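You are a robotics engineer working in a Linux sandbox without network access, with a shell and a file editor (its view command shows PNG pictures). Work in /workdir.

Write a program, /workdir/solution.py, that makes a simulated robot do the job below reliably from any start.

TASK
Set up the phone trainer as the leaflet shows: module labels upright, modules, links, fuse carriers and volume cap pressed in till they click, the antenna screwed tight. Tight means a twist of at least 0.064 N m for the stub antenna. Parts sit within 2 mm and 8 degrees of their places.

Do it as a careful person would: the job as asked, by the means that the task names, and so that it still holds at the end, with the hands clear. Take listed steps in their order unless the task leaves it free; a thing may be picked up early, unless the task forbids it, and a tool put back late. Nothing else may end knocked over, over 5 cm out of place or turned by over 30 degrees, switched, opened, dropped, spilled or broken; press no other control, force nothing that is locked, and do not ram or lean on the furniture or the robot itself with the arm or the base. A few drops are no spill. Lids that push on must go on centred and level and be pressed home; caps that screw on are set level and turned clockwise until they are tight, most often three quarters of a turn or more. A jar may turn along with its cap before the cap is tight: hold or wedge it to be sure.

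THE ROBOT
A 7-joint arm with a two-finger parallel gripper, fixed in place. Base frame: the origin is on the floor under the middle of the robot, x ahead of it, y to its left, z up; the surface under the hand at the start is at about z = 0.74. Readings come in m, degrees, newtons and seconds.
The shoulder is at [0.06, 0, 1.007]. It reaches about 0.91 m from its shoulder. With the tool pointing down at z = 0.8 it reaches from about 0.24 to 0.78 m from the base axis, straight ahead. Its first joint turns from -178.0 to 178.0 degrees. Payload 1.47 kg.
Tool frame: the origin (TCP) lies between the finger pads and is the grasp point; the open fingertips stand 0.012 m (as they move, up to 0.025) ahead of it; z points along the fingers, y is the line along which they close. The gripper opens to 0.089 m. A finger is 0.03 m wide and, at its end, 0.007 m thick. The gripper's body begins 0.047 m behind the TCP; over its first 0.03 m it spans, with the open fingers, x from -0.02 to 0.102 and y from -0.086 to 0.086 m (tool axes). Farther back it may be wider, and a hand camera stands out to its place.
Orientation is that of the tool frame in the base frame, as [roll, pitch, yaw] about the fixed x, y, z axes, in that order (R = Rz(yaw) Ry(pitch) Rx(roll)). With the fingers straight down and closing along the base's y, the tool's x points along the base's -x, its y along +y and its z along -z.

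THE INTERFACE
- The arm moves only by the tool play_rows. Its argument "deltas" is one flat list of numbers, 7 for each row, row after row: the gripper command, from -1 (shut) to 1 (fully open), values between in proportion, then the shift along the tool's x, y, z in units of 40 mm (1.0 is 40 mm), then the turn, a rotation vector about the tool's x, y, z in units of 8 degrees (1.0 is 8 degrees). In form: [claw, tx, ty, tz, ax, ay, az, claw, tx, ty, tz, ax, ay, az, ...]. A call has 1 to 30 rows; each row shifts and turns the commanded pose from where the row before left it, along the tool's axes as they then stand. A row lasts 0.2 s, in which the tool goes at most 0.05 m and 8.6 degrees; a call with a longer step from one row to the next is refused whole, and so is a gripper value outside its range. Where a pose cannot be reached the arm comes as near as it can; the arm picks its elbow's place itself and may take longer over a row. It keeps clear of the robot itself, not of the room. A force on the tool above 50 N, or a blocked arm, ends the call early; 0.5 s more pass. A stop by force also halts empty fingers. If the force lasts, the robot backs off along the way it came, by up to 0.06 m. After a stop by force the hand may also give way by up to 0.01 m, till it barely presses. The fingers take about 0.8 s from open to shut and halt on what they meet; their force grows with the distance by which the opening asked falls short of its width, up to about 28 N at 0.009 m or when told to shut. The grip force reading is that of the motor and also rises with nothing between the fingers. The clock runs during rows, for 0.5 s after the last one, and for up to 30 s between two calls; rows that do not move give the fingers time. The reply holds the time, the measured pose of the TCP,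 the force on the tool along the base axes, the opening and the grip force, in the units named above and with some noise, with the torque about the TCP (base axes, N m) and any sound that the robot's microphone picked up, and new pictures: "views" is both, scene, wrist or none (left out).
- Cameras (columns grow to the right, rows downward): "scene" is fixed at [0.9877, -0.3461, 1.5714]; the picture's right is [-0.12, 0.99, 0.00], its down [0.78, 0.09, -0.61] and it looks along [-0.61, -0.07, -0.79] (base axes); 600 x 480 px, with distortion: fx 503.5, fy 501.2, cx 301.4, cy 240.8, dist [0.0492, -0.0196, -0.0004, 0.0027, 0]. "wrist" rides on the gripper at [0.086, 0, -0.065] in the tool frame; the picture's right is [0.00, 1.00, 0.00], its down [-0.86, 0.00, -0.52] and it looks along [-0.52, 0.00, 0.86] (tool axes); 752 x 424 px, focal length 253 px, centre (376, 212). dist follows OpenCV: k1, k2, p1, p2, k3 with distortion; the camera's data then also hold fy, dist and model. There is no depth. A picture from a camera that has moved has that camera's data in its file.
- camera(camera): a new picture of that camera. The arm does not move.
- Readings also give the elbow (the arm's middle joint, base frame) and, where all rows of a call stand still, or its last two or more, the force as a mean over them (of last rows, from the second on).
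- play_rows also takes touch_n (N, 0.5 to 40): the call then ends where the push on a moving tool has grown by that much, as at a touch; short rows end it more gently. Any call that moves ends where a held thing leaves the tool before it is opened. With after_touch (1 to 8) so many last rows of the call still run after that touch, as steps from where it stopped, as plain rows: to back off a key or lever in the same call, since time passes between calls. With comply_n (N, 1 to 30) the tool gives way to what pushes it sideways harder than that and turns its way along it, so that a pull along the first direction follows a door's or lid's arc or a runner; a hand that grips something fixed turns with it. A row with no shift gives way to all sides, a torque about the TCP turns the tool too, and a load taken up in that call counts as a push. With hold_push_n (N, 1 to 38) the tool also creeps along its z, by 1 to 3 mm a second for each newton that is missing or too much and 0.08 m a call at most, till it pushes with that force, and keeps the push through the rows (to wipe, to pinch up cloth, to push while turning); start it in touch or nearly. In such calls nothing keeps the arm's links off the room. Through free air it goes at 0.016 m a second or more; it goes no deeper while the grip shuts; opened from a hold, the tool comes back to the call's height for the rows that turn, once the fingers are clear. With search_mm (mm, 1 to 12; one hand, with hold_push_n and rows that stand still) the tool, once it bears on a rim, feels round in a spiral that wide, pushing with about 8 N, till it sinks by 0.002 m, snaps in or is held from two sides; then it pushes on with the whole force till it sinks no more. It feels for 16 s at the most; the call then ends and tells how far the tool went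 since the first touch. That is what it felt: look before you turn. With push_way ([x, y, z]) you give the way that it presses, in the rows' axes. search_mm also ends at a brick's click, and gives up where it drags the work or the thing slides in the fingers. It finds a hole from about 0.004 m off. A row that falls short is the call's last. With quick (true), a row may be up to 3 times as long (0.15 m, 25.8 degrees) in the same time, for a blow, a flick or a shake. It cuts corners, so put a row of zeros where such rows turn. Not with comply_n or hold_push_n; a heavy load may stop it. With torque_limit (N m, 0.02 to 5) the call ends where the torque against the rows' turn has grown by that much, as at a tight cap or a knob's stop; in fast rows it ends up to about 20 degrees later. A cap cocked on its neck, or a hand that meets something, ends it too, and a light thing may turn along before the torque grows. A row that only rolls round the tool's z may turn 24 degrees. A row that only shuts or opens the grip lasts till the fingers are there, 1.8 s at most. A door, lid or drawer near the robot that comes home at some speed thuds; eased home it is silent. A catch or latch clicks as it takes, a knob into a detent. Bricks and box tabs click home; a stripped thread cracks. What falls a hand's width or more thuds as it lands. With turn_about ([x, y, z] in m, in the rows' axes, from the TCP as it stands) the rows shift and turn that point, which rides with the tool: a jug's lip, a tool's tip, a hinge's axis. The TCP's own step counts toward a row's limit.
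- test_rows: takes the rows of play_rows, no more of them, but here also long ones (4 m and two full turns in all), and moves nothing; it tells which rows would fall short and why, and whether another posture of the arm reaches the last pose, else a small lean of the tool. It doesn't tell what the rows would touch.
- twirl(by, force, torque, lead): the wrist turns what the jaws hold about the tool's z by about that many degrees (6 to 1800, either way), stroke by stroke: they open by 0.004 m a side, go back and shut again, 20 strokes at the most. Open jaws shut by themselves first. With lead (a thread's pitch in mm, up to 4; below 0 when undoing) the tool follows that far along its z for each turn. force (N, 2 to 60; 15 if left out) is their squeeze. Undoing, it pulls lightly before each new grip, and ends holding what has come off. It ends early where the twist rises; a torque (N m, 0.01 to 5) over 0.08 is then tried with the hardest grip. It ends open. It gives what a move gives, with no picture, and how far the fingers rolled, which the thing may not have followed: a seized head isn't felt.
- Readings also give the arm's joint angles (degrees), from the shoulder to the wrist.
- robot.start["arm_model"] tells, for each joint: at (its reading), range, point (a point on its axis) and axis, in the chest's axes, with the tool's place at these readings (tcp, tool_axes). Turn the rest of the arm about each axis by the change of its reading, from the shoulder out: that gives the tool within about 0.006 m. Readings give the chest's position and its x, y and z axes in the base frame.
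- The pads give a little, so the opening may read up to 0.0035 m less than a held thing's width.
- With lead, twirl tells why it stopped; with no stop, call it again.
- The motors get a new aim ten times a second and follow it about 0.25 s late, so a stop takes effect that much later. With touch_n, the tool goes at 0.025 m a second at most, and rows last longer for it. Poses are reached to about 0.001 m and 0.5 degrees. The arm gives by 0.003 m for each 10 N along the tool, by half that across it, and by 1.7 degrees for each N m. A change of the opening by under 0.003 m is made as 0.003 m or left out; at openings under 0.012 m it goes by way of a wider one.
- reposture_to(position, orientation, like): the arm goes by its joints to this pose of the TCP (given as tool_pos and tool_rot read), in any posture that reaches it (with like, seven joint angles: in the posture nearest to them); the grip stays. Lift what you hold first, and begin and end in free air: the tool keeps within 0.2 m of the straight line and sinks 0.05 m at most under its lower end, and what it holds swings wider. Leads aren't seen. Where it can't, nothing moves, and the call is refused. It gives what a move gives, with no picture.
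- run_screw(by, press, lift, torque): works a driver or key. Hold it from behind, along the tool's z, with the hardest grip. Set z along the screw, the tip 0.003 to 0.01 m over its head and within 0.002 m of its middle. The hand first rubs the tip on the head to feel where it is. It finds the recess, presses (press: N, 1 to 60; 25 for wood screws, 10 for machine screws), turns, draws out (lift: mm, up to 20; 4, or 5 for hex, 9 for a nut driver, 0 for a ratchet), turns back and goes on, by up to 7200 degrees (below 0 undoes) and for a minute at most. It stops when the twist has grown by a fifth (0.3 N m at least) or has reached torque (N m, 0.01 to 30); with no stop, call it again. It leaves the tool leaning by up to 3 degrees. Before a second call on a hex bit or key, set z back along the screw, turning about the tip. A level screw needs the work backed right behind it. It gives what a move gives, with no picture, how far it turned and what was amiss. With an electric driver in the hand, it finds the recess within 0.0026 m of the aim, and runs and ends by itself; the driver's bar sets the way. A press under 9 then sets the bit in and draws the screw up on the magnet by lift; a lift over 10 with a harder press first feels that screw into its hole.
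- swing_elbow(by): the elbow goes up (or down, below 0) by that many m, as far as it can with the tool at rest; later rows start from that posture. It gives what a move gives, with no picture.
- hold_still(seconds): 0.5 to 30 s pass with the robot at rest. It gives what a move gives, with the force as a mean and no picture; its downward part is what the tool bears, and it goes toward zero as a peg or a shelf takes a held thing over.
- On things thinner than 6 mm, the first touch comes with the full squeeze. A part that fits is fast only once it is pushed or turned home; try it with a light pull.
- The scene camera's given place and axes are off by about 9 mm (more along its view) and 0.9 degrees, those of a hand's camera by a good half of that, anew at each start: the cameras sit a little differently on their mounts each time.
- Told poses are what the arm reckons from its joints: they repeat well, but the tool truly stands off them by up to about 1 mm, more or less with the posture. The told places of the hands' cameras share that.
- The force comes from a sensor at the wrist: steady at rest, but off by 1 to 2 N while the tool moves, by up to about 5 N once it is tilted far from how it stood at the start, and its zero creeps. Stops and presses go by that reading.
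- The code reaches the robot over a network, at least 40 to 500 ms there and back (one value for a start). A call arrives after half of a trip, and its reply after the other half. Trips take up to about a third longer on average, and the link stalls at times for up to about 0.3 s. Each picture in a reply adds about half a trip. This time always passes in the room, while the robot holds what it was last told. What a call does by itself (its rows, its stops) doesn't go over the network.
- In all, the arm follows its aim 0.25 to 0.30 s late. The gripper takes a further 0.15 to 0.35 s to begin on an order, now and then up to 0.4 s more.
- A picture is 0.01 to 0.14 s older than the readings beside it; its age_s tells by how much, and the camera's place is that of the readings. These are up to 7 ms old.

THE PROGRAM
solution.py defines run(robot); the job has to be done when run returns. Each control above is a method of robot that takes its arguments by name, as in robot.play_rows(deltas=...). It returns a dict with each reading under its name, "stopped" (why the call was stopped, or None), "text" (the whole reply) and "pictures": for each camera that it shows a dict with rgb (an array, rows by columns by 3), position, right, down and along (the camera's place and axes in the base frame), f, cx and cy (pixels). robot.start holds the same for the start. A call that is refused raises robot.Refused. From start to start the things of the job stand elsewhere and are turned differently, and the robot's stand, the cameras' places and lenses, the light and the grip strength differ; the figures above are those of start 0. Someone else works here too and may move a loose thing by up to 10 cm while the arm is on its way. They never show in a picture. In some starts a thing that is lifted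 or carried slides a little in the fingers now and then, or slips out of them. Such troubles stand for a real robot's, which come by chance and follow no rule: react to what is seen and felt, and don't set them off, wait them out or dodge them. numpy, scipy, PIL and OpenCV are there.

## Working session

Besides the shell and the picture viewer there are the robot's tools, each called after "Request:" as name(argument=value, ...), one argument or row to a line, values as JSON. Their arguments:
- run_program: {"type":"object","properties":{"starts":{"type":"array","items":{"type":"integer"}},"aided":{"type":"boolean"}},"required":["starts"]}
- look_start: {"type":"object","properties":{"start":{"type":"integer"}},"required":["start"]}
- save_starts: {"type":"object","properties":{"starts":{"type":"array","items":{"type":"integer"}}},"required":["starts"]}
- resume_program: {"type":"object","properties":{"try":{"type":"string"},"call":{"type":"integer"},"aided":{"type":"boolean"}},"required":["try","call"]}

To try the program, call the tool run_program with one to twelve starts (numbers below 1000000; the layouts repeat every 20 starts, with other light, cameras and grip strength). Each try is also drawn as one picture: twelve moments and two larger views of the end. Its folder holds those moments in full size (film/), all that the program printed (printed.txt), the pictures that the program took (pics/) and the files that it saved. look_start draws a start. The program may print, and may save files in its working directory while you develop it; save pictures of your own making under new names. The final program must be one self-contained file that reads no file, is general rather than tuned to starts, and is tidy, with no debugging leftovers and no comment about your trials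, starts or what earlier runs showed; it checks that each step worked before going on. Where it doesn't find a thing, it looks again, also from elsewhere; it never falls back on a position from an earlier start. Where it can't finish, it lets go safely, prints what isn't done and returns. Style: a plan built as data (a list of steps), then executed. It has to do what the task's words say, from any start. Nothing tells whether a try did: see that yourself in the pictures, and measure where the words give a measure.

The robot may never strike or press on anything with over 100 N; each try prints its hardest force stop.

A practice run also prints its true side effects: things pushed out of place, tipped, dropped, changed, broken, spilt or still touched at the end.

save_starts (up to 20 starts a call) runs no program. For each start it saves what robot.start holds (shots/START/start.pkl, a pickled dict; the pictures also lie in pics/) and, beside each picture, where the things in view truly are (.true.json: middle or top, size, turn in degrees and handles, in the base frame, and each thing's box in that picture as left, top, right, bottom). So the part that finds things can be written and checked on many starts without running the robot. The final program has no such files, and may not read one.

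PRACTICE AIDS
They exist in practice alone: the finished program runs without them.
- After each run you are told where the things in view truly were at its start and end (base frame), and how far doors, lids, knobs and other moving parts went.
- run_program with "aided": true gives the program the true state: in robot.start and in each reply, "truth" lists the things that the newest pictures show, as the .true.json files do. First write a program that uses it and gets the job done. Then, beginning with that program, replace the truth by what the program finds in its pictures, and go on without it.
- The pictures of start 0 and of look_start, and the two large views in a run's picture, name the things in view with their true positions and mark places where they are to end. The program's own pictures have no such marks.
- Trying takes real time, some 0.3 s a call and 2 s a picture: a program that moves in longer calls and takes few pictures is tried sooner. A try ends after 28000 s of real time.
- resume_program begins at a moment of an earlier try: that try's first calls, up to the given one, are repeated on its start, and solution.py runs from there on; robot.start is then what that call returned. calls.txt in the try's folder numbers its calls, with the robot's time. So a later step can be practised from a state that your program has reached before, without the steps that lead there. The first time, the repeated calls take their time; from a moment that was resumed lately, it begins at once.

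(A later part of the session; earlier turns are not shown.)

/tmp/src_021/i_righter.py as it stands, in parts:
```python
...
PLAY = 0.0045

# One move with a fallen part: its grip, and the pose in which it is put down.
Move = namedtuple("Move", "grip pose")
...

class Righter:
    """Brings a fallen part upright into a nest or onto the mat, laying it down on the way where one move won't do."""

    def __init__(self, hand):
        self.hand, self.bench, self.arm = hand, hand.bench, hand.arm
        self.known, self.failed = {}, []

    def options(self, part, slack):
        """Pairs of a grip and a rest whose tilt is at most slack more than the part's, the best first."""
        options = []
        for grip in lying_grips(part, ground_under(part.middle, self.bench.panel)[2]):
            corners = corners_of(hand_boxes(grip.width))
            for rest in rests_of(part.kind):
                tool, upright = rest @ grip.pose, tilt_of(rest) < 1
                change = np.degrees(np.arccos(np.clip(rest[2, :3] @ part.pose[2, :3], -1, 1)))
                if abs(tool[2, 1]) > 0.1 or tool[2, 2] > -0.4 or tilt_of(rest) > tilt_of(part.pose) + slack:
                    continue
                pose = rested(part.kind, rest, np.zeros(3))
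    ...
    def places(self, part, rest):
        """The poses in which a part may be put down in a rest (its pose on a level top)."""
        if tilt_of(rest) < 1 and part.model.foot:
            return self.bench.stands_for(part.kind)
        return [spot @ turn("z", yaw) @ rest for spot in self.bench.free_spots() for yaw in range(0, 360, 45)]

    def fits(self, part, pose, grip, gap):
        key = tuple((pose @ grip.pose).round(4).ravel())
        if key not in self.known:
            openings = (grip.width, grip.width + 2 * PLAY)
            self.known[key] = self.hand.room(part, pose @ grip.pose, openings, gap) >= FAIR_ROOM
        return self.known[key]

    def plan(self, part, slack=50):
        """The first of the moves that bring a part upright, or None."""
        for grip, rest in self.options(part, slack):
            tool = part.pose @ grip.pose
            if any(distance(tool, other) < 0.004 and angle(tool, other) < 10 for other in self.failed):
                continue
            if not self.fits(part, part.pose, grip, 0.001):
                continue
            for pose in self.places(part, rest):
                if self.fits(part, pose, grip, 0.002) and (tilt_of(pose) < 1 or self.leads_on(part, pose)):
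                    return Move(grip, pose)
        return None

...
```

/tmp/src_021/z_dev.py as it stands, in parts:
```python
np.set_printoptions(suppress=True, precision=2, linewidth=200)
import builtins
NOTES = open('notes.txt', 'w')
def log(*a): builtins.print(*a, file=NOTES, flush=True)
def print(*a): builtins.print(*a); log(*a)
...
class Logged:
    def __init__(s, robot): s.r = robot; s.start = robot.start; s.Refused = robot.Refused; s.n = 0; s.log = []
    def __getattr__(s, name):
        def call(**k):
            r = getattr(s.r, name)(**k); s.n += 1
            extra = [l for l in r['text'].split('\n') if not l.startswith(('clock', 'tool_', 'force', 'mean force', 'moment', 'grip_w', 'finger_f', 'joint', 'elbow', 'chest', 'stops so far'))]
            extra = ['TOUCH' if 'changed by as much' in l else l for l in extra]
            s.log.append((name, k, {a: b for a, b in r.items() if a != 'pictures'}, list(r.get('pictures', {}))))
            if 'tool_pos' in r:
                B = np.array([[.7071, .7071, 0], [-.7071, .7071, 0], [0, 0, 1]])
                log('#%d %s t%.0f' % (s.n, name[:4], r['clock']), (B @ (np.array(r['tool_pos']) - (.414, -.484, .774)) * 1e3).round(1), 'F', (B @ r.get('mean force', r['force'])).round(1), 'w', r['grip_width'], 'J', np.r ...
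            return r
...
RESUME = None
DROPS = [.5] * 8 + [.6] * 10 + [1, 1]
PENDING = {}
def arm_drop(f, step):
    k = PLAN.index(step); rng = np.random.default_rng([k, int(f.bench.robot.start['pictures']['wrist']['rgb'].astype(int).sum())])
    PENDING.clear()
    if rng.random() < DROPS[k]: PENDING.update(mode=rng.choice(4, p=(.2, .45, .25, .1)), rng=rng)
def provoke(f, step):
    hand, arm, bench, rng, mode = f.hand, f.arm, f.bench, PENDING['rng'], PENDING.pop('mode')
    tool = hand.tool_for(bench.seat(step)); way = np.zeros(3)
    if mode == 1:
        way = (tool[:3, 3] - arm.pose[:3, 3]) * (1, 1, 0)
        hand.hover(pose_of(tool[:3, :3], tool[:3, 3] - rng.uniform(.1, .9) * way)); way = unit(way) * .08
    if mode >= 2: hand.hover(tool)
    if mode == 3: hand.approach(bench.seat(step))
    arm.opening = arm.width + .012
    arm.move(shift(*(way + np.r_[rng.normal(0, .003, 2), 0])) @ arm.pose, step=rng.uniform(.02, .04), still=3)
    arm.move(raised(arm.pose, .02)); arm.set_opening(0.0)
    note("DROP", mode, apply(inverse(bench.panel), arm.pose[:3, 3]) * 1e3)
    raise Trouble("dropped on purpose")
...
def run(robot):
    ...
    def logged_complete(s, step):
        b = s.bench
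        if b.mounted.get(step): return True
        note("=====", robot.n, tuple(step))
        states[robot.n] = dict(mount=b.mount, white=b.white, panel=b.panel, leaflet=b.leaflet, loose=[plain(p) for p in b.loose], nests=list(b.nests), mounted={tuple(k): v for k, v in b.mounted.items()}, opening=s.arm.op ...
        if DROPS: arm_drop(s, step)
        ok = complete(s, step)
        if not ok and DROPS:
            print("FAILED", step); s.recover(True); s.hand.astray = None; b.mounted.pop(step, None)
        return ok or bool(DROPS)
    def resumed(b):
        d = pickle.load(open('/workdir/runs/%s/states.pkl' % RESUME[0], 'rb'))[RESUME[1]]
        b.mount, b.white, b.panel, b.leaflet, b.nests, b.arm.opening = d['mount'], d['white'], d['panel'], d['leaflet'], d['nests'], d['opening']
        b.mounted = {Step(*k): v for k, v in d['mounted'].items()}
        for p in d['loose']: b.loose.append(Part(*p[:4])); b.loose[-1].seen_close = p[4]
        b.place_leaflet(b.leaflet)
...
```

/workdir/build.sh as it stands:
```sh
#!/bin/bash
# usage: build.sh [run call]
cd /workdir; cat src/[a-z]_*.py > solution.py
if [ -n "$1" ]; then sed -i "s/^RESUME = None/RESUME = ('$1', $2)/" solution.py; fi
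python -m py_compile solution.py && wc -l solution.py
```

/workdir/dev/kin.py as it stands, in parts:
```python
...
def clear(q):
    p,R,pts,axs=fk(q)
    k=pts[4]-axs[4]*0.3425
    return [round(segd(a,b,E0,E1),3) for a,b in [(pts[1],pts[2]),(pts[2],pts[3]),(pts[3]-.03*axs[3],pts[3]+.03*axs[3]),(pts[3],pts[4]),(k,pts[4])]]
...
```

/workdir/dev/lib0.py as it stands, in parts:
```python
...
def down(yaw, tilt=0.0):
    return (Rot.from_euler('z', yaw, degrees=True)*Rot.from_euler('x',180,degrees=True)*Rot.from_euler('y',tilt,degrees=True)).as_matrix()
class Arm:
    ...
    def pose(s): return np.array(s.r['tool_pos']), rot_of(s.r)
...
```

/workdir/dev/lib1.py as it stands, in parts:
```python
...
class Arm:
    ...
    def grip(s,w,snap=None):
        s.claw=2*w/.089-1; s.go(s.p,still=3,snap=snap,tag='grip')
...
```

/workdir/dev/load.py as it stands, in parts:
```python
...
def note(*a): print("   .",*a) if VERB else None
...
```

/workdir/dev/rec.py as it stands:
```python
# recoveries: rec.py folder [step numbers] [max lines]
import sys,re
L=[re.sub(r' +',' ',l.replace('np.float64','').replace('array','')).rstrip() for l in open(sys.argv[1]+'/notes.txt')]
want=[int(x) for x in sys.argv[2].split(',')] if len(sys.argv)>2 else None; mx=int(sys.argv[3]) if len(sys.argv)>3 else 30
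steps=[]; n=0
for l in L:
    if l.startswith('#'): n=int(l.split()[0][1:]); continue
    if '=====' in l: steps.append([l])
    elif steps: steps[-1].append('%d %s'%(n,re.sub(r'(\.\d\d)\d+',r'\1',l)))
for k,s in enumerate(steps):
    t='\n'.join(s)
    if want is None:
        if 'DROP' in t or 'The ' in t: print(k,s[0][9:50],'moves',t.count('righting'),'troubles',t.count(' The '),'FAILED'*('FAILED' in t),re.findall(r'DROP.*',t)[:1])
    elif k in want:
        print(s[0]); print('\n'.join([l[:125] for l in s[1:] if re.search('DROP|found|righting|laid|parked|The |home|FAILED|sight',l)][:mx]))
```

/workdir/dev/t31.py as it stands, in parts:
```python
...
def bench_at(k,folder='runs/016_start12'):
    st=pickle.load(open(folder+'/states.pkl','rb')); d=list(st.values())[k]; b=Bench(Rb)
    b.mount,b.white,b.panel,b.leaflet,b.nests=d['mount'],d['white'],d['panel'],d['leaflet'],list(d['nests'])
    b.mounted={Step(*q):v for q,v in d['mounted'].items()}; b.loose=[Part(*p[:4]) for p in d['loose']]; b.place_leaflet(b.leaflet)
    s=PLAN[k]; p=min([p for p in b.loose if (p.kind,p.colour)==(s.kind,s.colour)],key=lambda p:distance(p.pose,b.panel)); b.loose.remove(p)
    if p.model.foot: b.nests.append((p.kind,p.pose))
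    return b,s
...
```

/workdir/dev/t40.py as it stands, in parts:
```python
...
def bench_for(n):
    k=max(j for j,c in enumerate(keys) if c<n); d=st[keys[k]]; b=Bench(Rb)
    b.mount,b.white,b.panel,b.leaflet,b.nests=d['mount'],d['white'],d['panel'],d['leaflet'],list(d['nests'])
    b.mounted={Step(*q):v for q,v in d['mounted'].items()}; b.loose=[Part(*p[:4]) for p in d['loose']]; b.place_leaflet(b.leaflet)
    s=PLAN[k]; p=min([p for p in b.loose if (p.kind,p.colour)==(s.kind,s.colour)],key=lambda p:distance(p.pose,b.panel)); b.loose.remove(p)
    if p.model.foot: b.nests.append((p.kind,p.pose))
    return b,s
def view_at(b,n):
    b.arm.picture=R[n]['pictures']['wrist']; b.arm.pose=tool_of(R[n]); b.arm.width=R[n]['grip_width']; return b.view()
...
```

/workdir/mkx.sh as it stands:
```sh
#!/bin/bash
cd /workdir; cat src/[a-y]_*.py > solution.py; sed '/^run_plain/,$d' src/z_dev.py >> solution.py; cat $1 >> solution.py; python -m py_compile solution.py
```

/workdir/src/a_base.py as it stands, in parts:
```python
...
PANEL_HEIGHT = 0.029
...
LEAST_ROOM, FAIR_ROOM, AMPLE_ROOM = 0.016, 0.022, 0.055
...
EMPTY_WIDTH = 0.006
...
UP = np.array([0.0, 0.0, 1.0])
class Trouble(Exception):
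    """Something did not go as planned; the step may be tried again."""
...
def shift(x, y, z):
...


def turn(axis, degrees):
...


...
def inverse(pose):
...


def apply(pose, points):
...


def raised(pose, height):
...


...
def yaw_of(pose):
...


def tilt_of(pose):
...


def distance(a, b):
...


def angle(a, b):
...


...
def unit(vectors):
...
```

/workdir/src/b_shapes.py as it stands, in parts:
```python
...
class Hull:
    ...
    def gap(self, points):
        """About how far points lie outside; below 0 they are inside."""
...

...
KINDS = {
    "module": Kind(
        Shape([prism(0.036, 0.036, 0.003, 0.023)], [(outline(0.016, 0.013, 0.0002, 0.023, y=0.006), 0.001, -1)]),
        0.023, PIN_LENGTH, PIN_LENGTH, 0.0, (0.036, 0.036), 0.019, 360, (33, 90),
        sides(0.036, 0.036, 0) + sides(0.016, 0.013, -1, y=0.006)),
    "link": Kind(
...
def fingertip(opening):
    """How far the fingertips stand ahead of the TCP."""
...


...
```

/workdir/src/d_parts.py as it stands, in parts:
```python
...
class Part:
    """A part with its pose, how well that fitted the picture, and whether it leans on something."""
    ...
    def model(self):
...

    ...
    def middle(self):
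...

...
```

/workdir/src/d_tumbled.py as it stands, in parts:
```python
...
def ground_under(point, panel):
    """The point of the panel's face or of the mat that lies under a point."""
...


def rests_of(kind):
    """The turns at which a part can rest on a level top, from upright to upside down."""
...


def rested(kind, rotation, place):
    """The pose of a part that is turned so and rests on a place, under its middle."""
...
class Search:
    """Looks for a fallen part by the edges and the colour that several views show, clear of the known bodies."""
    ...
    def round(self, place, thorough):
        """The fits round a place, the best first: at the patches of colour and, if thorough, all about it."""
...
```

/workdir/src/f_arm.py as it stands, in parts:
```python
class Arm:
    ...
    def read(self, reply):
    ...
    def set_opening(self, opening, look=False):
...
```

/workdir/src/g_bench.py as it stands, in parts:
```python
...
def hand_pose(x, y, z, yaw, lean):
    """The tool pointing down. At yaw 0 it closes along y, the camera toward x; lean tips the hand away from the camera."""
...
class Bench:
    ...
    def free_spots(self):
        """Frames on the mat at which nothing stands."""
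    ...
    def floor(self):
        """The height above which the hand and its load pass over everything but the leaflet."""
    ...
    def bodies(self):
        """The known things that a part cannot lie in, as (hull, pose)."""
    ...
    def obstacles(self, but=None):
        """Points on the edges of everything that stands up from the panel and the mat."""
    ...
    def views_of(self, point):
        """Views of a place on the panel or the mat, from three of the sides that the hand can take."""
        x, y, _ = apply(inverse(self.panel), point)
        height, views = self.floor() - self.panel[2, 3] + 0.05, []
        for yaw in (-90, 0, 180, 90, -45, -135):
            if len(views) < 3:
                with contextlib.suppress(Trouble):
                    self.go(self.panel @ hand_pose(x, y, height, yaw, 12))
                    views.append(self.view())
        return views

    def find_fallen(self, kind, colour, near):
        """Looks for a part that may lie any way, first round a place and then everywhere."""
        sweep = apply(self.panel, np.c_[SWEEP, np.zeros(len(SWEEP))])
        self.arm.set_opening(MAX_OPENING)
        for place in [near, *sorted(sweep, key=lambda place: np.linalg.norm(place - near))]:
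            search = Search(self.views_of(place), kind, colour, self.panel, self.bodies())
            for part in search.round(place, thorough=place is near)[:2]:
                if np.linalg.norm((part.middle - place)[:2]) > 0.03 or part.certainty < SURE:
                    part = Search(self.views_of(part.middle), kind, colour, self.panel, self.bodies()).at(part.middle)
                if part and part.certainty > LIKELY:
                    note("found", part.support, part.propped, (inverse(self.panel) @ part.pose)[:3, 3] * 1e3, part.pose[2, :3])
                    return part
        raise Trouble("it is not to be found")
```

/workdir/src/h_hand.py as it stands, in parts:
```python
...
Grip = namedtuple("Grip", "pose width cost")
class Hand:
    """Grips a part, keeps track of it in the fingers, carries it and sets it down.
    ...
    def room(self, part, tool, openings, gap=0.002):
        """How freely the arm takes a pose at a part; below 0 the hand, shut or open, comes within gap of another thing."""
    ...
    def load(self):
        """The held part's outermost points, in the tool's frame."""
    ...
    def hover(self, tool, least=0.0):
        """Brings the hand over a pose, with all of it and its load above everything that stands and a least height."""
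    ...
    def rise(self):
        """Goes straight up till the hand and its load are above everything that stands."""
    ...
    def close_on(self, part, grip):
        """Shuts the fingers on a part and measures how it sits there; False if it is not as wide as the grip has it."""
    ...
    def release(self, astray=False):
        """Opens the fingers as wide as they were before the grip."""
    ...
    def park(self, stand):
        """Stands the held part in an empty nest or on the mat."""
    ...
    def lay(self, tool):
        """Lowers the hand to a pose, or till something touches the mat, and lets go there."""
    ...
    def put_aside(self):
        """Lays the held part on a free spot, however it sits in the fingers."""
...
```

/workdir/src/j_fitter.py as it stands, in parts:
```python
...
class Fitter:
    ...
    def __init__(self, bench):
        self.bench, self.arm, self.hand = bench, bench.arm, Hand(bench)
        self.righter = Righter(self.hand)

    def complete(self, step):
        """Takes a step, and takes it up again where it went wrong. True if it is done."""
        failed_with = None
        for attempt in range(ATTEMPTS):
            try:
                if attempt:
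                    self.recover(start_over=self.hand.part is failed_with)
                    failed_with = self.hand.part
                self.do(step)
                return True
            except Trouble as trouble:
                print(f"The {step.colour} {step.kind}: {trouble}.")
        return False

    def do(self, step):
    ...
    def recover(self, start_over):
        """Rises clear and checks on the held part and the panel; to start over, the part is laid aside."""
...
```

```bash
cd /workdir && cat > dev/t43.py <<'E'
exec(open('/workdir/dev/t31.py').read().split("if __name__")[0])
k=int(sys.argv[1]); b,s=bench_at(k); h=Hand(b); rng=np.random.default_rng(0)
for rest in rests_of(s.kind)[1:]:
    if KINDS[s.kind].repeat!=360 and rest[2,0]+rest[2,1]<-.1: continue
    for yaw in range(0,360,45):
        out=[]
        for trial in range(4):
            P=rested(s.kind,b.panel@turn('z',yaw+(trial>0)*rng.normal(0,3))@rest,apply(b.panel,(.41,.07,-PANEL_HEIGHT)))
            if trial: P=shift(*rng.normal(0,(.002,.002,.0003)))@P@turn('x',rng.normal(0,.2))
            p=Part(s.kind,s.colour,P); m=Righter(h).plan(p,-20)
            out.append('-' if m is None else '%.0f/%.0f>%.0f'%(180-tilt_of(p.pose@m.grip.pose),180-tilt_of(m.pose@m.grip.pose),tilt_of(m.pose)))
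        print(rest[2,:3].round(1),yaw,*out,flush=True)
E
time python dev/t43.py 15
```

```text
[0. 1. 0.] 0 - - - -
[0. 1. 0.] 45 - - - -
[0. 1. 0.] 90 38/52>0 38/52>0 38/52>0 38/52>0
[0. 1. 0.] 135 60/30>0 60/30>0 52/38>0 60/30>0
[0. 1. 0.] 180 60/30>0 52/38>0 60/30>0 60/30>0
[0. 1. 0.] 225 38/52>0 38/52>0 45/45>0 45/45>0
[0. 1. 0.] 270 60/30>0 60/30>0 60/30>0 60/30>0
[0. 1. 0.] 315 45/45>0 45/45>0 45/45>0 52/38>0
[1. 0. 0.] 0 - - - -
[1. 0. 0.] 45 - - - -
[1. 0. 0.] 90 - - - -
[1. 0. 0.] 135 60/30>0 60/30>0 60/30>0 60/30>0
[1. 0. 0.] 180 60/30>0 60/30>0 60/30>0 60/30>0
[1. 0. 0.] 225 - - - -
[1. 0. 0.] 270 60/30>0 60/30>0 60/30>0 60/30>0
[1. 0. 0.] 315 - - - -
[ 0.  0. -1.] 0 60/30>90 60/30>90 60/30>90 60/30>90
[ 0.  0. -1.] 45 45/45>90 45/45>90 45/45>90 45/45>90
[ 0.  0. -1.] 90 45/45>90 45/45>90 45/45>90 45/45>90
[ 0.  0. -1.] 135 45/45>90 45/45>90 45/45>90 45/45>90
[ 0.  0. -1.] 180 60/30>90 60/30>90 60/30>90 60/30>90
[ 0.  0. -1.] 225 60/30>90 60/30>90 60/30>90 60/30>90
[ 0.  0. -1.] 270 60/30>90 60/30>90 45/45>90 60/30>90
[ 0.  0. -1.] 315 45/45>90 45/45>90 45/45>90 45/45>90
real	6m57.821s
user	6m55.221s
sys	0m0.145s
```

```bash
cd /workdir && python - <<'E'
def sub(f,a,b):
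    s=open(f).read(); assert s.count(a)==1,(f,a,s.count(a)); open(f,'w').write(s.replace(a,b))
s=open('src/i_righter.py').read()
s=s.replace('''class Righter:''','''def rough_grips(part, ground):
    """Ways to take a part from above across its whole outline, for where its faces cannot be reached."""
    points, top = part.points, part.points[:, 2].max()
    heights = np.arange(max(ground + 0.002, points[:, 2].min()), top - 0.004, 0.004)
    for height, yaw, slide in itertools.product(heights, range(0, 360, 15), (0, -0.006, 0.006, -0.012, 0.012)):
        tool = hand_pose(*part.middle[:2], height + fingertip(min(part.model.sides)), yaw, 0) @ shift(slide, 0, 0)
        x, y, _ = apply(inverse(tool), points[points[:, 2] > height - 0.002]).T
        y = y[np.abs(x) < 0.018]
        if len(y) and np.ptp(y) > EMPTY_WIDTH:
            tool = tool @ shift(0, (y.min() + y.max()) / 2, 0)
            yield Grip(inverse(part.pose) @ tool, np.ptp(y), height + abs(slide) + 0.3 * np.ptp(y))


class Righter:''')
s=s.replace('''    """Brings a fallen part upright into a nest or onto the mat, laying it down on the way where one move won't do."""

    def __init__(self, hand):
        self.hand, self.bench, self.arm = hand, hand.bench, hand.arm
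        self.known, self.failed = {}, []
''','''    """Brings a fallen part upright into a nest or onto the mat, laying it down on the way where one move won't do.

    It repeats neither a grip that has failed nor a pose in which the part has been laid.
    """

    def __init__(self, hand):
        self.hand, self.bench, self.arm = hand, hand.bench, hand.arm
        self.known, self.failed, self.laid = {}, [], []
''')
s=s.replace('''        return [spot @ turn("z", yaw) @ rest for spot in self.bench.free_spots() for yaw in range(0, 360, 45)]
''','''        poses = [spot @ turn("z", yaw) @ rest for spot in self.bench.free_spots() for yaw in range(0, 360, 45)]
        return [pose for pose in poses if not any(np.allclose(pose[:, 2:], old[:, 2:], atol=0.02) for old in self.laid)]
''')
a=s.index('    def plan(self')
s=s[:a]+'''    def untried(self, tool):
        return not any(distance(tool, other) < 0.004 and angle(tool, other) < 10 for other in self.failed)

    def plan(self, part, slack=50):
        """The first of the moves that bring a part upright, or None."""
        for grip, rest in self.options(part, slack):
            if self.untried(part.pose @ grip.pose) and self.fits(part, part.pose, grip, 0.001):
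                for pose in self.places(part, rest):
                    if self.fits(part, pose, grip, 0.002) and (tilt_of(pose) < 1 or self.leads_on(part, pose)):
                        return Move(grip, pose)
        return None

    def leads_on(self, part, pose):
        """Whether a part that is laid down in a pose can be brought upright from there."""
        lying = Part(part.kind, part.colour, pose)
        lying.pose = rested(part.kind, pose, ground_under(lying.middle, self.bench.panel))
        key = tuple(lying.pose.round(3).ravel())
        if key not in self.known:
            self.known[key] = self.plan(lying, -20) is not None
        return self.known[key]

    def plan_rough(self, part):
        """A move that only gets a part out of a tight place, with nothing else between the fingers."""
        grips = rough_grips(part, ground_under(part.middle, self.bench.panel)[2])
        for grip in sorted(grips, key=lambda grip: grip.cost):
            tool, openings = part.pose @ grip.pose, np.linspace(min(part.model.sides), grip.width + 2 * PLAY, 5)
            if self.untried(tool) and self.hand.room(part, tool, openings, 0.001) >= FAIR_ROOM:
                return Move(grip, None)
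        raise Trouble("it lies where the hand cannot take it")

    def take(self, part, grip):
        """Grips a part as it lies and lifts it. True if it is held by the faces that the grip meant."""
        hand, arm, tool = self.hand, self.arm, part.pose @ grip.pose
        self.failed.append(tool)
        hand.hover(tool, part.points[:, 2].max() + 0.015)
        arm.set_opening(grip.width + 2 * PLAY)
        if not arm.move(shift(*0.03 * unit(UP - tool[:3, 1] * tool[2, 1])) @ tool, tool, still=1, touch_n=5):
            raise Trouble("the fingers met something on the way down")
        squarely = hand.close_on(part, grip)
        if not arm.move(raised(arm.pose, 0.02), touch_n=10):
            hand.release(astray=True)
            raise Trouble("it is caught on something")
        hand.rise()
        self.failed.pop()
        return squarely

    def move(self, part):
        """Takes a part and puts it down upright, or a step nearer to that."""
        self.known = {}
        grip, pose = self.plan(part) or self.plan_rough(part)
        note("righting", tilt_of(part.pose), "lean", 180 - tilt_of(part.pose @ grip.pose), *(("rough",) if pose is None else (180 - tilt_of(pose @ grip.pose), "to", tilt_of(pose))), grip.width)
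        if not self.take(part, grip) or pose is None:
            self.hand.put_aside()
        elif tilt_of(pose) < 1 and part.model.foot:
            self.hand.park(pose)
        else:
            self.laid.append(pose)
            self.hand.lay(pose @ grip.pose)
'''
s=s.replace("# One move with a fallen part: its grip, and the pose in which it is put down.","# One move with a fallen part: its grip, and the pose in which it is put down (None: any).")
open('src/i_righter.py','w').write(s)
sub('src/j_fitter.py','''        self.bench, self.arm, self.hand = bench, bench.arm, Hand(bench)
        self.righter = Righter(self.hand)
''','''        self.bench, self.arm, self.hand, self.righter = bench, bench.arm, Hand(bench), None
''')
sub('src/j_fitter.py','''        failed_with = None
''','''        self.righter, failed_with = Righter(self.hand), None
''')
E
cat > dev/t44.py <<'E'
# random drops on level ground: how often is there a plan?  t44.py k n zone
exec(open('/workdir/dev/t31.py').read().split("if __name__")[0])
k=int(sys.argv[1]); b,s=bench_at(k); h=Hand(b); rng=np.random.default_rng(k); n=0; cnt={}
home=(inverse(b.panel)@b.nests[-1][1])[:2,3] if KINDS[s.kind].foot else np.array((.3,-.03))
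while n<int(sys.argv[2]):
    uv=home+rng.normal(0,.03,2) if sys.argv[3]=='store' else rng.uniform((-.16,-.1),(.16,.1))
    rests=rests_of(s.kind)[1:]; rest=rests[rng.integers(len(rests))]
    P=rested(s.kind,b.panel@turn('z',rng.uniform(0,360))@rest,ground_under(apply(b.panel,(*uv,0)),b.panel)); p=Part(s.kind,s.colour,P)
    if any(hull.gap(apply(inverse(q),p.points)).min()<-.0002 for hull,q in b.bodies()): continue
    if any(hull.gap(apply(inverse(P),b.obstacles())).min()<0 for hull in p.model.shape.hulls): continue
    n+=1; r=Righter(h); t=time.time()
    r.leads_on=lambda *a:True
    m=r.plan(p); res='plan'
    if m is None:
        try: m=r.plan_rough(p); res='rough'
        except Trouble: res='NONE'; print('  none',(uv*1e3).round(),rest[2,:3].round(1),end=';')
    cnt[res]=cnt.get(res,0)+1
print('\n',k,s.kind,sys.argv[3],cnt)
E
(for a in "2 25 store" "10 25 store" "12 25 panel"; do timeout 280 python dev/t44.py $a; done > /tmp/o1 2>&1 & for a in "6 25 panel" "16 25 store" "19 20 store" "19 20 panel"; do timeout 280 python dev/t44.py $a; done > /tmp/o2 2>&1; wait); cat /tmp/o1 /tmp/o2
```

```text
 10 link store {'plan': 23, 'rough': 2}
  none [-148.   31.] [1. 0. 0.];
 12 link panel {'rough': 6, 'plan': 18, 'NONE': 1}

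 6 module panel {'plan': 22, 'rough': 3}
  none [183. 111.] [ 0. -1.  0.];
 16 fuse carrier store {'plan': 17, 'rough': 7, 'NONE': 1}

 19 antenna store {'plan': 16, 'rough': 4}
  none [-0. 11.] [ 0.  -1.  -0.1];  none [-101.   75.] [ 1.   0.  -0.1];  none [-97. -62.] [ 0.  -1.  -0.1];  none [-119.  -76.] [-1.  -0.  -0.1];
 19 antenna panel {'plan': 10, 'rough': 6, 'NONE': 4}
```

```bash
cd /workdir && python - <<'E'
def sub(f,a,b):
    s=open(f).read(); assert s.count(a)==1,(f,a,s.count(a)); open(f,'w').write(s.replace(a,b))
sub('src/z_dev.py','''        if not ok and DROPS:
            print("FAILED", step); s.recover(True); s.hand.astray = None; b.mounted.pop(step, None)
        return ok or bool(DROPS)
''','''        if not ok: print("FAILED", step)
        return ok
''')
sub('src/z_dev.py','''        if DROPS: arm_drop(s, step)
''','''        if DROPS: arm_drop(s, step); robot.deadline = time.time() + 1500
''')
sub('src/z_dev.py','''            r = getattr(s.r, name)(**k); s.n += 1
''','''            if time.time() > s.deadline: log("FAILED by time"); raise SystemExit
            r = getattr(s.r, name)(**k); s.n += 1
''')
sub('src/z_dev.py','s.n = 0; s.log = []','s.n = 0; s.log = []; s.deadline = 1e99')
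sub('src/z_dev.py','import builtins','import builtins, time')
sub('src/z_dev.py','p=(.2, .45, .25, .1)','p=(.35, .45, .15, .05)')
sub('src/z_dev.py','rng.uniform(.1, .9) * way','rng.uniform(.3, 1) * way')
sub('src/z_dev.py','''rng.normal(0, .003, 2), 0]''','''rng.normal(0, .005, 2), 0]''')
sub('src/z_dev.py','DROPS = [.5] * 8 + [.6] * 10 + [1, 1]','DROPS = [.4] * 8 + [.5] * 8 + [.7, .7, 1, 1]')
E
./build.sh
```

```text
1935 solution.py
```

Request:
run_program(
  starts=[3,7],
)

```text
start 3: the program ran to its end; ended at 1238 s after 459 calls; force stops 0; side effects: none; picture: runs/022_start3/film.png
truly, at the start (base frame, m): phone trainer panel middle [0.414, -0.484, 0.764], turned 45.0 degrees; orange charger module middle [0.214, -0.67, 0.762], turned 45.0 degrees; green battery module middle [0.067, -0.704, 0.762], turned 45.0 degrees; red power module middle [0.226, -0.771, 0.762], turned 45.0 degrees; blue processor module middle [0.158, -0.613, 0.762], turned 45.0 degrees; teal display module middle [0.169, -0.715, 0.762], turned 45.0 degrees; yellow audio module middle [0.271, -0.726, 0.762], turned 45.0 degrees; purple memory module middle [0.112, -0.658, 0.762], turned 45.0 degrees; white radio module middle [0.124, -0.76, 0.762], turned 45.0 degrees; black bridging link middle [0.486, -0.25, 0.761], turned 45.0 degrees; black bridging link middle [0.571, -0.165, 0.761], turned 45.0 degrees; black bridging link middle [0.572, -0.251, 0.761], turned 45.0 degrees; black bridging link middle [0.614, -0.209, 0.761], turned 45.0 degrees; black bridging link middle [0.573, -0.337, 0.761], turned 45.0 degrees; black bridging link middle [0.66, -0.339, 0.761], turned 45.0 degrees; red bridging link middle [0.528, -0.207, 0.761], turned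 45.0 degrees
truly, at the end (base frame, m): 
The green module: dropped on purpose.
The green module: it is not to be found.
The green module: it is not to be found.
The green module: it is not to be found.
The green module: it is not to be found.
The green module: it is not to be found.
The green module: it is not to be found.
The green module: it is not to be found.
FAILED Step(number=2, kind='module', colour='green', place=(-0.042, 0.062), finish='press')
Not done: the green module of step 2.
Not done: the red module of step 2.
Not done: the blue module of step 2.
Not done: the teal module of step 3.
Not done: the yellow module of step 3.
Not done: the purple module of step 3.
Not done: the white module of step 3.
Not done: the black link of step 4.
Not done: the black link of step 4.
Not done: the black link of step 4.
Not done: the black link of step 4.
Not done: the black link of step 4.
Not done: the black link of step 4.
Not done: the red link of step 5.
Not done: the red link of step 5.
Not done: the grey fuse carrier of step 6.
Not done: the grey fuse carrier of step 6.
Not done: the black volume cap of step 7.
Not done: the black antenna of step 7.

start 7: the program ran to its end; ended at 1139 s after 506 calls; force stops 1, the hardest at 50 N; side effects: none; picture: runs/022_start7/film.png
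truly, at the start (base frame, m): phone trainer panel middle [0.419, -0.492, 0.764], turned 45.0 degrees; orange charger module middle [0.221, -0.679, 0.762], turned 45.0 degrees; green battery module middle [0.074, -0.714, 0.762], turned 45.0 degrees; red power module middle [0.233, -0.78, 0.762], turned 45.0 degrees; blue processor module middle [0.164, -0.623, 0.762], turned 45.0 degrees; teal display module middle [0.176, -0.724, 0.762], turned 45.0 degrees; yellow audio module middle [0.278, -0.735, 0.762], turned 45.0 degrees; purple memory module middle [0.119, -0.668, 0.762], turned 45.0 degrees; white radio module middle [0.131, -0.77, 0.762], turned 45.0 degrees; black bridging link middle [0.489, -0.256, 0.761], turned 45.0 degrees; black bridging link middle [0.573, -0.171, 0.761], turned 45.0 degrees; black bridging link middle [0.575, -0.257, 0.761], turned 45.0 degrees; black bridging link middle [0.618, -0.214, 0.761], turned 45.0 degrees; black bridging link middle [0.578, -0.343, 0.761], turned 45.0 degrees; black bridging link middle [0.664, -0.344, 0.761], turned 45.0 degrees; red bridging link middle [0.531, -0.214, 0.761], turned 45.0 degrees
truly, at the end (base frame, m): phone trainer panel middle [0.419, -0.492, 0.764], turned 45.0 degrees; orange charger module middle [0.287, -0.538, 0.781], turned 45.0 degrees; green battery module middle [0.346, -0.478, 0.78], turned 45.0 degrees; red power module middle [0.404, -0.418, 0.781], turned 45.0 degrees; blue processor module middle [0.463, -0.358, 0.781], turned 45.0 degrees; teal display module middle [0.331, -0.582, 0.781], turned 45.0 degrees; yellow audio module middle [0.39, -0.522, 0.781], turned 45.0 degrees; purple memory module middle [0.449, -0.462, 0.781], turned 45.0 degrees; white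 radio module middle [0.507, -0.402, 0.781], turned 45.0 degrees; black bridging link middle [0.489, -0.256, 0.761], turned 45.0 degrees; black bridging link middle [0.573, -0.171, 0.761], turned 45.0 degrees; black bridging link middle [0.512, -0.321, 0.757], turned 18.0 degrees; black bridging link middle [0.618, -0.214, 0.761], turned 45.0 degrees; black bridging link middle [0.316, -0.508, 0.78], turned 46.0 degrees; black bridging link middle [0.664, -0.344, 0.761], turned 45.0 degrees; red bridging link middle [0.531, -0.214, 0.761], turned 45.0 degrees
The teal module: dropped on purpose.
The yellow module: dropped on purpose.
The black link: dropped on purpose.
The black link: it lies where the hand cannot take it.
The black link: it lies where the hand cannot take it.
The black link: it lies where the hand cannot take it.
The black link: it lies where the hand cannot take it.
The black link: it lies where the hand cannot take it.
The black link: it lies where the hand cannot take it.
The black link: it lies where the hand cannot take it.
FAILED Step(number=4, kind='link', colour='black', place=(0.0, 0.062), finish='press')
Not done: the black link of step 4.
Not done: the black link of step 4.
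Not done: the black link of step 4.
Not done: the black link of step 4.
Not done: the black link of step 4.
Not done: the red link of step 5.
Not done: the red link of step 5.
Not done: the grey fuse carrier of step 6.
Not done: the grey fuse carrier of step 6.
Not done: the black volume cap of step 7.
Not done: the black antenna of step 7.
```

```bash
cd /workdir; awk '/^#/{n=substr($1,2)+0; l=$0} /DROP|fallen|found|The |checked/{if(c++<14)print n,$0}' runs/022_start3/notes.txt | cut -c1-120; echo; grep -n "force\b.*stop\|above 50\|50 N" runs/022_start7/notes.txt | cut -c1-200 | head -3; python dev/rec.py runs/022_start7 4,5,9 12
```

```text
41    . DROP 0 [-405.78   97.32   99.13]
41 The green module: dropped on purpose.
46    . checked [ 0.2   0.52  0.    0.    0.   -0.62]
53    . fallen 0.8780641292114693 0.9165674337591861 [-486.64   95.12  -13.  ]
61    . fallen 0.8418154948507495 0.8796733926416049 [-486.17   94.81  -13.  ]
69    . fallen 0.7705611788372106 0.9134399123802343 [-487.69   96.01  -13.  ]
101 The green module: it is not to be found.
105    . checked [ 0.18  0.42  0.    0.    0.   -0.29]
112    . fallen 0.9016629143357651 0.9245941566734177 [-486.74   94.86  -13.  ]
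120    . fallen 0.8444720400221186 0.850114488619989 [-486.8    95.01  -13.  ]
128    . fallen 0.7976202226121512 0.9400087468272398 [-486.76   95.03  -13.  ]
160 The green module: it is not to be found.
164    . checked [ 0.29  0.2   0.    0.    0.   -0.72]
171    . fallen 0.9129101832090266 0.9395091582507392 [-486.14   95.    -13.  ]

165:#121 play t254 [40.3 54.4 48.7] F [-1.5 -0.6 21.2] w 0.0 J [-50  23   0 112   0  44  -6] heard: snap stopped in row 3: the force on the tool passed its limit at 50 N (the readings are from after t
 . ===== 153 (3, 'module', 'teal', (-0.126, 0.0), 'press')
155  . sight teal module [-0.41 -0.19 0.14] 0.98 teal module [-0.41 -0.18 0.08] 0.97
161  . DROP 0 [-338.43 11.8 100.18]
161 The teal module: dropped on purpose.
179  . found 0.85 False [-337.74 30.05 -11.34] [-0. -1. -0.]
179  . righting 90.06 lean 30.00 60.06 to 0.0 0.03
194  . parked [ 0.63 -0.69 0.16]
200  . sight teal module [ 0.23 -0.52 -0.33] 0.98 teal module [ 0.24 -0.46 -0.01] 0.98
209  . parked [ 0.27 -0.12 -0.31]
215  . sight teal module [-0.32 -0.1 -0.59] 0.93 teal module [-0.34 -0.5 -0.17] 0.93
230  . home module False [ 0.16 -0.35 4.42 -4.97 -3.86 2.19]
 . ===== 245 (3, 'module', 'yellow', (-0.042, 0.0), 'press')
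249  . sight yellow module [-0.28 0.15 -0.01] 0.97 yellow module [-0.41 0.17 0. ] 0.98
256  . DROP 1 [-48.36 3.71 100.88]
256 The yellow module: dropped on purpose.
268  . found 0.77 False [-77.53 -18.08 17.73] [-1. 0. -0.]
268  . righting 90.04 lean 52.00 38.04 to 8.53e-07 0.03
285  . parked [-0.22 -0.12 0.02]
291  . sight yellow module [ 0.35 0.12 -0.48] 0.92 yellow module [ 0.34 -0.19 -0.22] 0.92
307  . home module False [-0.11 0.76 4.3 2.01 2.9 1.6 ]
 . ===== 407 (4, 'link', 'black', (0.0, 0.062), 'press')
409  . sight black link [-0.36 -0.23 0. ] 0.96 black link [-0.35 -0.17 -0.03] 0.96
416  . DROP 1 [126.37 59.49 100.98]
416 The black link: dropped on purpose.
434  . found 0.75 False [184.86 48.78 -15.85] [ 1. -0. -0.]
434 The black link: it lies where the hand cannot take it.
445  . found 0.74 False [184.82 48.89 -16.05] [ 1. -0. -0.]
445 The black link: it lies where the hand cannot take it.
456  . found 0.70 False [184.88 49.11 -15.97] [ 1. -0. 0.]
456 The black link: it lies where the hand cannot take it.
467  . found 0.72 False [184.84 48.82 -15.86] [-1. -0. -0.]
467 The black link: it lies where the hand cannot take it.
478  . found 0.73 False [184.94 48.98 -15.83] [ 1. -0. -0.]
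```

View /workdir/runs/022_start3/film.png

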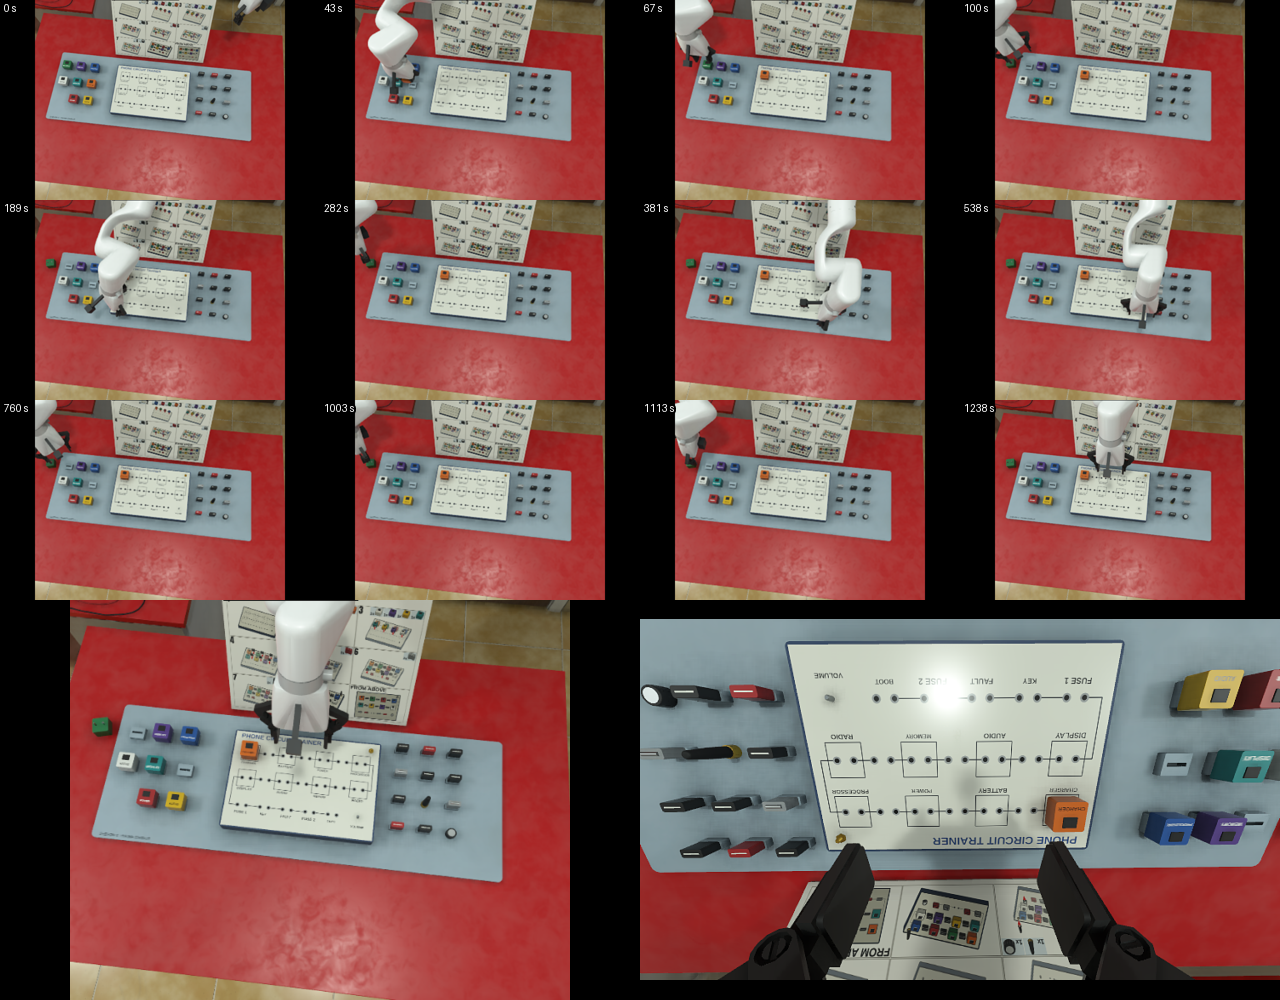

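```bash
cd /workdir && python - <<'E'
def sub(f,a,b):
    s=open(f).read(); assert s.count(a)==1,(f,a,s.count(a)); open(f,'w').write(s.replace(a,b))
sub('src/g_bench.py','''        x, y, _ = apply(inverse(self.panel), point)
        height, views = self.floor() - self.panel[2, 3] + 0.05, []
        for yaw in (-90, 0, 180, 90, -45, -135):
            if len(views) < 3:
''','''        inward = unit((self.arm.chain.shoulder - point) * (1, 1, 0))
        height, views = self.floor() - self.panel[2, 3] + 0.05, []
        for back, yaw in itertools.product((0, 0.05, 0.1), (-90, 0, 180, 90, -45, -135)):
            x, y, _ = apply(inverse(self.panel), point + back * inward)
            if len(views) < 3:
''')
sub('src/g_bench.py','''                    part = Search(self.views_of(part.middle), kind, colour, self.panel, self.bodies()).at(part.middle)
                if part and part.certainty > LIKELY:
''','''                    closer = Search(self.views_of(part.middle), kind, colour, self.panel, self.bodies())
                    part = closer.at(part.middle) or part
                if part.certainty > LIKELY:
''')
sub('src/i_righter.py','''def rough_grips(part, ground):
    """Ways to take a part from above across its whole outline, for where its faces cannot be reached."""
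    points, top = part.points, part.points[:, 2].max()
    heights = np.arange(max(ground + 0.002, points[:, 2].min()), top - 0.004, 0.004)
    for height, yaw, slide in itertools.product(heights, range(0, 360, 15), (0, -0.006, 0.006, -0.012, 0.012)):
        tool = hand_pose(*part.middle[:2], height + fingertip(min(part.model.sides)), yaw, 0) @ shift(slide, 0, 0)
''','''def rough_grips(part, panel):
    """Ways to take a part from above across its whole outline, for where its faces cannot be reached."""
    points, ground = part.points, ground_under(part.middle, panel)[2]
    heights = np.arange(points[:, 2].max() - 0.005, max(ground + 0.002, points[:, 2].min()), -0.004)
    yaws, slides = yaw_of(panel) + np.arange(0, 360, 15), np.arange(-0.015, 0.016, 0.0015)
    for height, yaw, slide in itertools.product(heights, yaws, slides):
        tool = hand_pose(*part.middle[:2], height + fingertip(min(part.model.sides)), yaw, 0) @ shift(slide, 0, 0)
''')
sub('src/i_righter.py','''        grips = rough_grips(part, ground_under(part.middle, self.bench.panel)[2])
        for grip in sorted(grips, key=lambda grip: grip.cost):
''','''        for grip in sorted(rough_grips(part, self.bench.panel), key=lambda grip: grip.cost):
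''')
E
cat > dev/t45.py <<'E'
# t45.py folder call : refit at the views ending at call, then plan
exec(open('/workdir/dev/t40.py').read().split("if __name__")[0])
z=int(sys.argv[2]); b,s=bench_for(z); ns=[n for n in range(z-8,z+1) if R[n]['pictures']][-3:]; views=[view_at(b,n) for n in ns]
p=Search(views,s.kind,s.colour,b.panel,b.bodies()).at(apply(b.panel,np.array([float(x) for x in sys.argv[3:6]])/1e3))
print(p.support,p.propped,apply(inverse(b.panel),p.middle)*1e3,(inverse(b.panel)@p.pose)[:3,:3].round(2).tolist())
import cProfile,pstats
r=Righter(Hand(b)); pr=cProfile.Profile(); pr.enable(); t=time.time()
m=r.plan(p); print('plan',m and (180-tilt_of(p.pose@m.grip.pose),180-tilt_of(m.pose@m.grip.pose),tilt_of(m.pose)),time.time()-t)
if not m:
    m=r.plan_rough(p); T=inverse(b.panel)@p.pose@m.grip.pose; print('rough',T[:3,3]*1e3,yaw_of(T),m.grip.width,time.time()-t)
pr.disable(); pstats.Stats(pr).sort_stats('cumtime').print_stats(9)
E
python dev/t45.py 022_start7 434 185 49 -16 | cut -c1-140 | grep -v "^$"; python dev/t45.py 022_start3 53 -486 95 -13 | cut -c1-140| grep -v "^$"
```

```text
0.7528498451219987 False [189.15  58.36 -15.85] [[0.0, 0.91, 0.41], [-0.0, -0.41, 0.91], [1.0, -0.0, -0.0]]
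plan None 0.2514040470123291
rough [184.65  54.24   1.55] 7.335995606286818e-15 0.03231838833052103 0.8728008270263672
         573689 function calls (573684 primitive calls) in 0.872 seconds
   Ordered by: cumulative time
   List reduced from 189 to 9 due to restriction <9>
   ncalls  tottime  percall  cumtime  percall filename:lineno(function)
        1    0.003    0.003    0.621    0.621 /workdir/src/i_righter.py:109(plan_rough)
      489    0.005    0.000    0.365    0.001 /workdir/src/h_hand.py:18(room)
    13379    0.005    0.000    0.344    0.000 {built-in method builtins.sorted}
     2521    0.056    0.000    0.339    0.000 /workdir/src/i_righter.py:32(rough_grips)
        1    0.001    0.001    0.251    0.251 /workdir/src/i_righter.py:91(plan)
        1    0.010    0.010    0.156    0.156 /workdir/src/i_righter.py:56(options)
    24994    0.153    0.000    0.156    0.000 /workdir/src/a_base.py:109(apply)
      489    0.007    0.000    0.155    0.000 /workdir/src/g_bench.py:66(obstacles)
     9409    0.086    0.000    0.151    0.000 /workdir/src/a_base.py:92(turn)
0.8781770845911872 False [-485.85   94.32  -20.19] [[-0.97, -0.24, -0.0], [-0.24, 0.97, 0.0], [0.0, 0.0, -1.0]]
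plan (np.float64(60.000012032738425), np.float64(29.985386462674313), np.float64(89.99999999999999)) 4.199336528778076
         3497518 function calls (3497495 primitive calls) in 4.199 seconds
   Ordered by: cumulative time
   List reduced from 154 to 9 due to restriction <9>
   ncalls  tottime  percall  cumtime  percall filename:lineno(function)
      3/1    0.001    0.000    4.199    4.199 /workdir/src/i_righter.py:91(plan)
      2/1    0.000    0.000    3.790    3.790 /workdir/src/i_righter.py:100(leads_on)
       50    0.001    0.000    3.759    0.075 /workdir/src/i_righter.py:81(fits)
       50    0.001    0.000    3.758    0.075 /workdir/src/h_hand.py:18(room)
       42    0.003    0.000    3.538    0.084 /workdir/src/e_chain.py:62(posture)
      346    0.297    0.001    3.509    0.010 /workdir/src/e_chain.py:28(solve)
    12764    0.682    0.000    1.894    0.000 /workdir/src/e_chain.py:18(forward)
   102092    0.709    0.000    0.709    0.000 {Rodrigues}
```

```bash
cd /workdir && python - <<'E'
def sub(f,a,b):
    s=open(f).read(); assert s.count(a)==1,(f,a,s.count(a)); open(f,'w').write(s.replace(a,b))
sub('src/z_dev.py','''int(f.bench.robot.start['pictures']['wrist']['rgb'].astype(int).sum())''','''int(abs(f.bench.mount[:3, 3].sum()) * 1e8)''')
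sub('src/z_dev.py','''        if DROPS: arm_drop(s, step); robot.deadline = time.time() + 1500
''','''        if DROPS: arm_drop(s, step); robot.deadline = time.time() + 1500
        if RESUME and len(states) == 1 and RESUME[2]:
            PENDING.clear(); p = min([p for p in b.loose if (p.kind, p.colour) == (step.kind, step.colour)], key=lambda p: distance(p.pose, b.panel)); b.loose.remove(p)
            if p.model.foot: b.nests.append((p.kind, p.pose))
            s.hand.astray = s.arm.pose[:3, 3]; s.arm.opening = s.arm.width
''')
sub('src/z_dev.py','''        d = pickle.load(open('/workdir/runs/%s/states.pkl' % RESUME[0], 'rb'))[RESUME[1]]
''','''        S = pickle.load(open('/workdir/runs/%s/states.pkl' % RESUME[0], 'rb')); d = S[max(k for k in S if k <= RESUME[1])]
''')
sub('build.sh','''RESUME = ('$1', $2)''','''RESUME = ('$1', $2, ${3:-0})''')
E
./build.sh 022_start7 416 1; sed -n 414,418p runs/022_start7/calls.txt | cut -c1-100; grep -n "^#41[4-7]" runs/022_start7/notes.txt | cut -c1-100
```

```text
1941 solution.py
414 881.4 s play_rows
415 882.5 s play_rows
416 884.3 s play_rows
417 885.8 s play_rows
418 887.8 s play_rows
566:#414 play t881 [125.1  52.1  81. ] F [-0.8  0.4 -0.2] w 0.024 J [-38  21  -3 109   1  50 -87]
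567:#415 play t882 [124.9  52.1 101. ] F [-0.6  0.8 -0.5] w 0.024 J [-38  19  -3 108   0  53 -87]
568:#416 play t884 [125.   51.9 101.5] F [-0.8  0.6 -0.6] w 0.0 J [-38  19  -3 108   0  53 -87]
571:#417 play t886 [125.   51.9 101.5] F [-0.8  0.6 -0.6] w 0.0 J [-38  19  -3 108   0  53 -87]
```

Request:
resume_program(
  try="022_start7",
  call=416,
)

```text
start 7: the program ran to its end; ended at 2702 s after 746 calls; force stops 2, the hardest at 62 N; side effects: none; picture: runs/023_start7/film.png
truly, at the start (base frame, m): phone trainer panel middle [0.419, -0.492, 0.764], turned 45.0 degrees; orange charger module middle [0.221, -0.679, 0.762], turned 45.0 degrees; green battery module middle [0.074, -0.714, 0.762], turned 45.0 degrees; red power module middle [0.233, -0.78, 0.762], turned 45.0 degrees; blue processor module middle [0.164, -0.623, 0.762], turned 45.0 degrees; teal display module middle [0.176, -0.724, 0.762], turned 45.0 degrees; yellow audio module middle [0.278, -0.735, 0.762], turned 45.0 degrees; purple memory module middle [0.119, -0.668, 0.762], turned 45.0 degrees; white radio module middle [0.131, -0.77, 0.762], turned 45.0 degrees; black bridging link middle [0.489, -0.256, 0.761], turned 45.0 degrees; black bridging link middle [0.573, -0.171, 0.761], turned 45.0 degrees; black bridging link middle [0.575, -0.257, 0.761], turned 45.0 degrees; black bridging link middle [0.618, -0.214, 0.761], turned 45.0 degrees; black bridging link middle [0.578, -0.343, 0.761], turned 45.0 degrees; black bridging link middle [0.664, -0.344, 0.761], turned 45.0 degrees; red bridging link middle [0.531, -0.214, 0.761], turned 45.0 degrees
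truly, at the end (base frame, m): phone trainer panel middle [0.419, -0.492, 0.764], turned 45.0 degrees; orange charger module middle [0.287, -0.538, 0.781], turned 45.0 degrees; green battery module middle [0.345, -0.478, 0.78], turned 45.0 degrees; red power module middle [0.404, -0.418, 0.781], turned 45.0 degrees; blue processor module middle [0.463, -0.358, 0.781], turned 45.0 degrees; teal display module middle [0.331, -0.582, 0.78], turned 45.0 degrees; yellow audio module middle [0.37, -0.603, 0.792], turned 39.0 degrees; purple memory module middle [0.119, -0.668, 0.762], turned 45.0 degrees; white radio module middle [0.507, -0.402, 0.781], turned 45.0 degrees; black bridging link middle [0.478, -0.432, 0.78], turned -134.0 degrees; black bridging link middle [0.419, -0.492, 0.78], turned 45.0 degrees; black bridging link middle [0.375, -0.448, 0.78], turned 46.0 degrees; black bridging link middle [0.36, -0.552, 0.78], turned 46.0 degrees; black bridging link middle [0.316, -0.508, 0.78], turned 45.0 degrees; black bridging link middle [0.434, -0.388, 0.78], turned 46.0 degrees; red bridging link middle [0.517, -0.484, 0.78], turned 44.0 degrees
The black link: it has slipped out of the fingers.
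The black link: dropped on purpose.
The black link: the fingers met something on the way down.
The black link: the fingers met something on the way down.
The black link: dropped on purpose.
The red link: dropped on purpose.
The grey fuse carrier: dropped on purpose.
The grey fuse carrier: it met something on the way down.
The grey fuse carrier: it met something on the way down.
The grey fuse carrier: it met something on the way down.
The grey fuse carrier: it met something on the way down.
The grey fuse carrier: it met something on the way down.
The grey fuse carrier: it met something on the way down.
The grey fuse carrier: it met something on the way down.
FAILED Step(number=6, kind='fuse carrier', colour='grey', place=(-0.126, -0.064), finish='press')
Not done: the grey fuse carrier of step 6.
Not done: the grey fuse carrier of step 6.
Not done: the black volume cap of step 7.
Not done: the black antenna of step 7.
```

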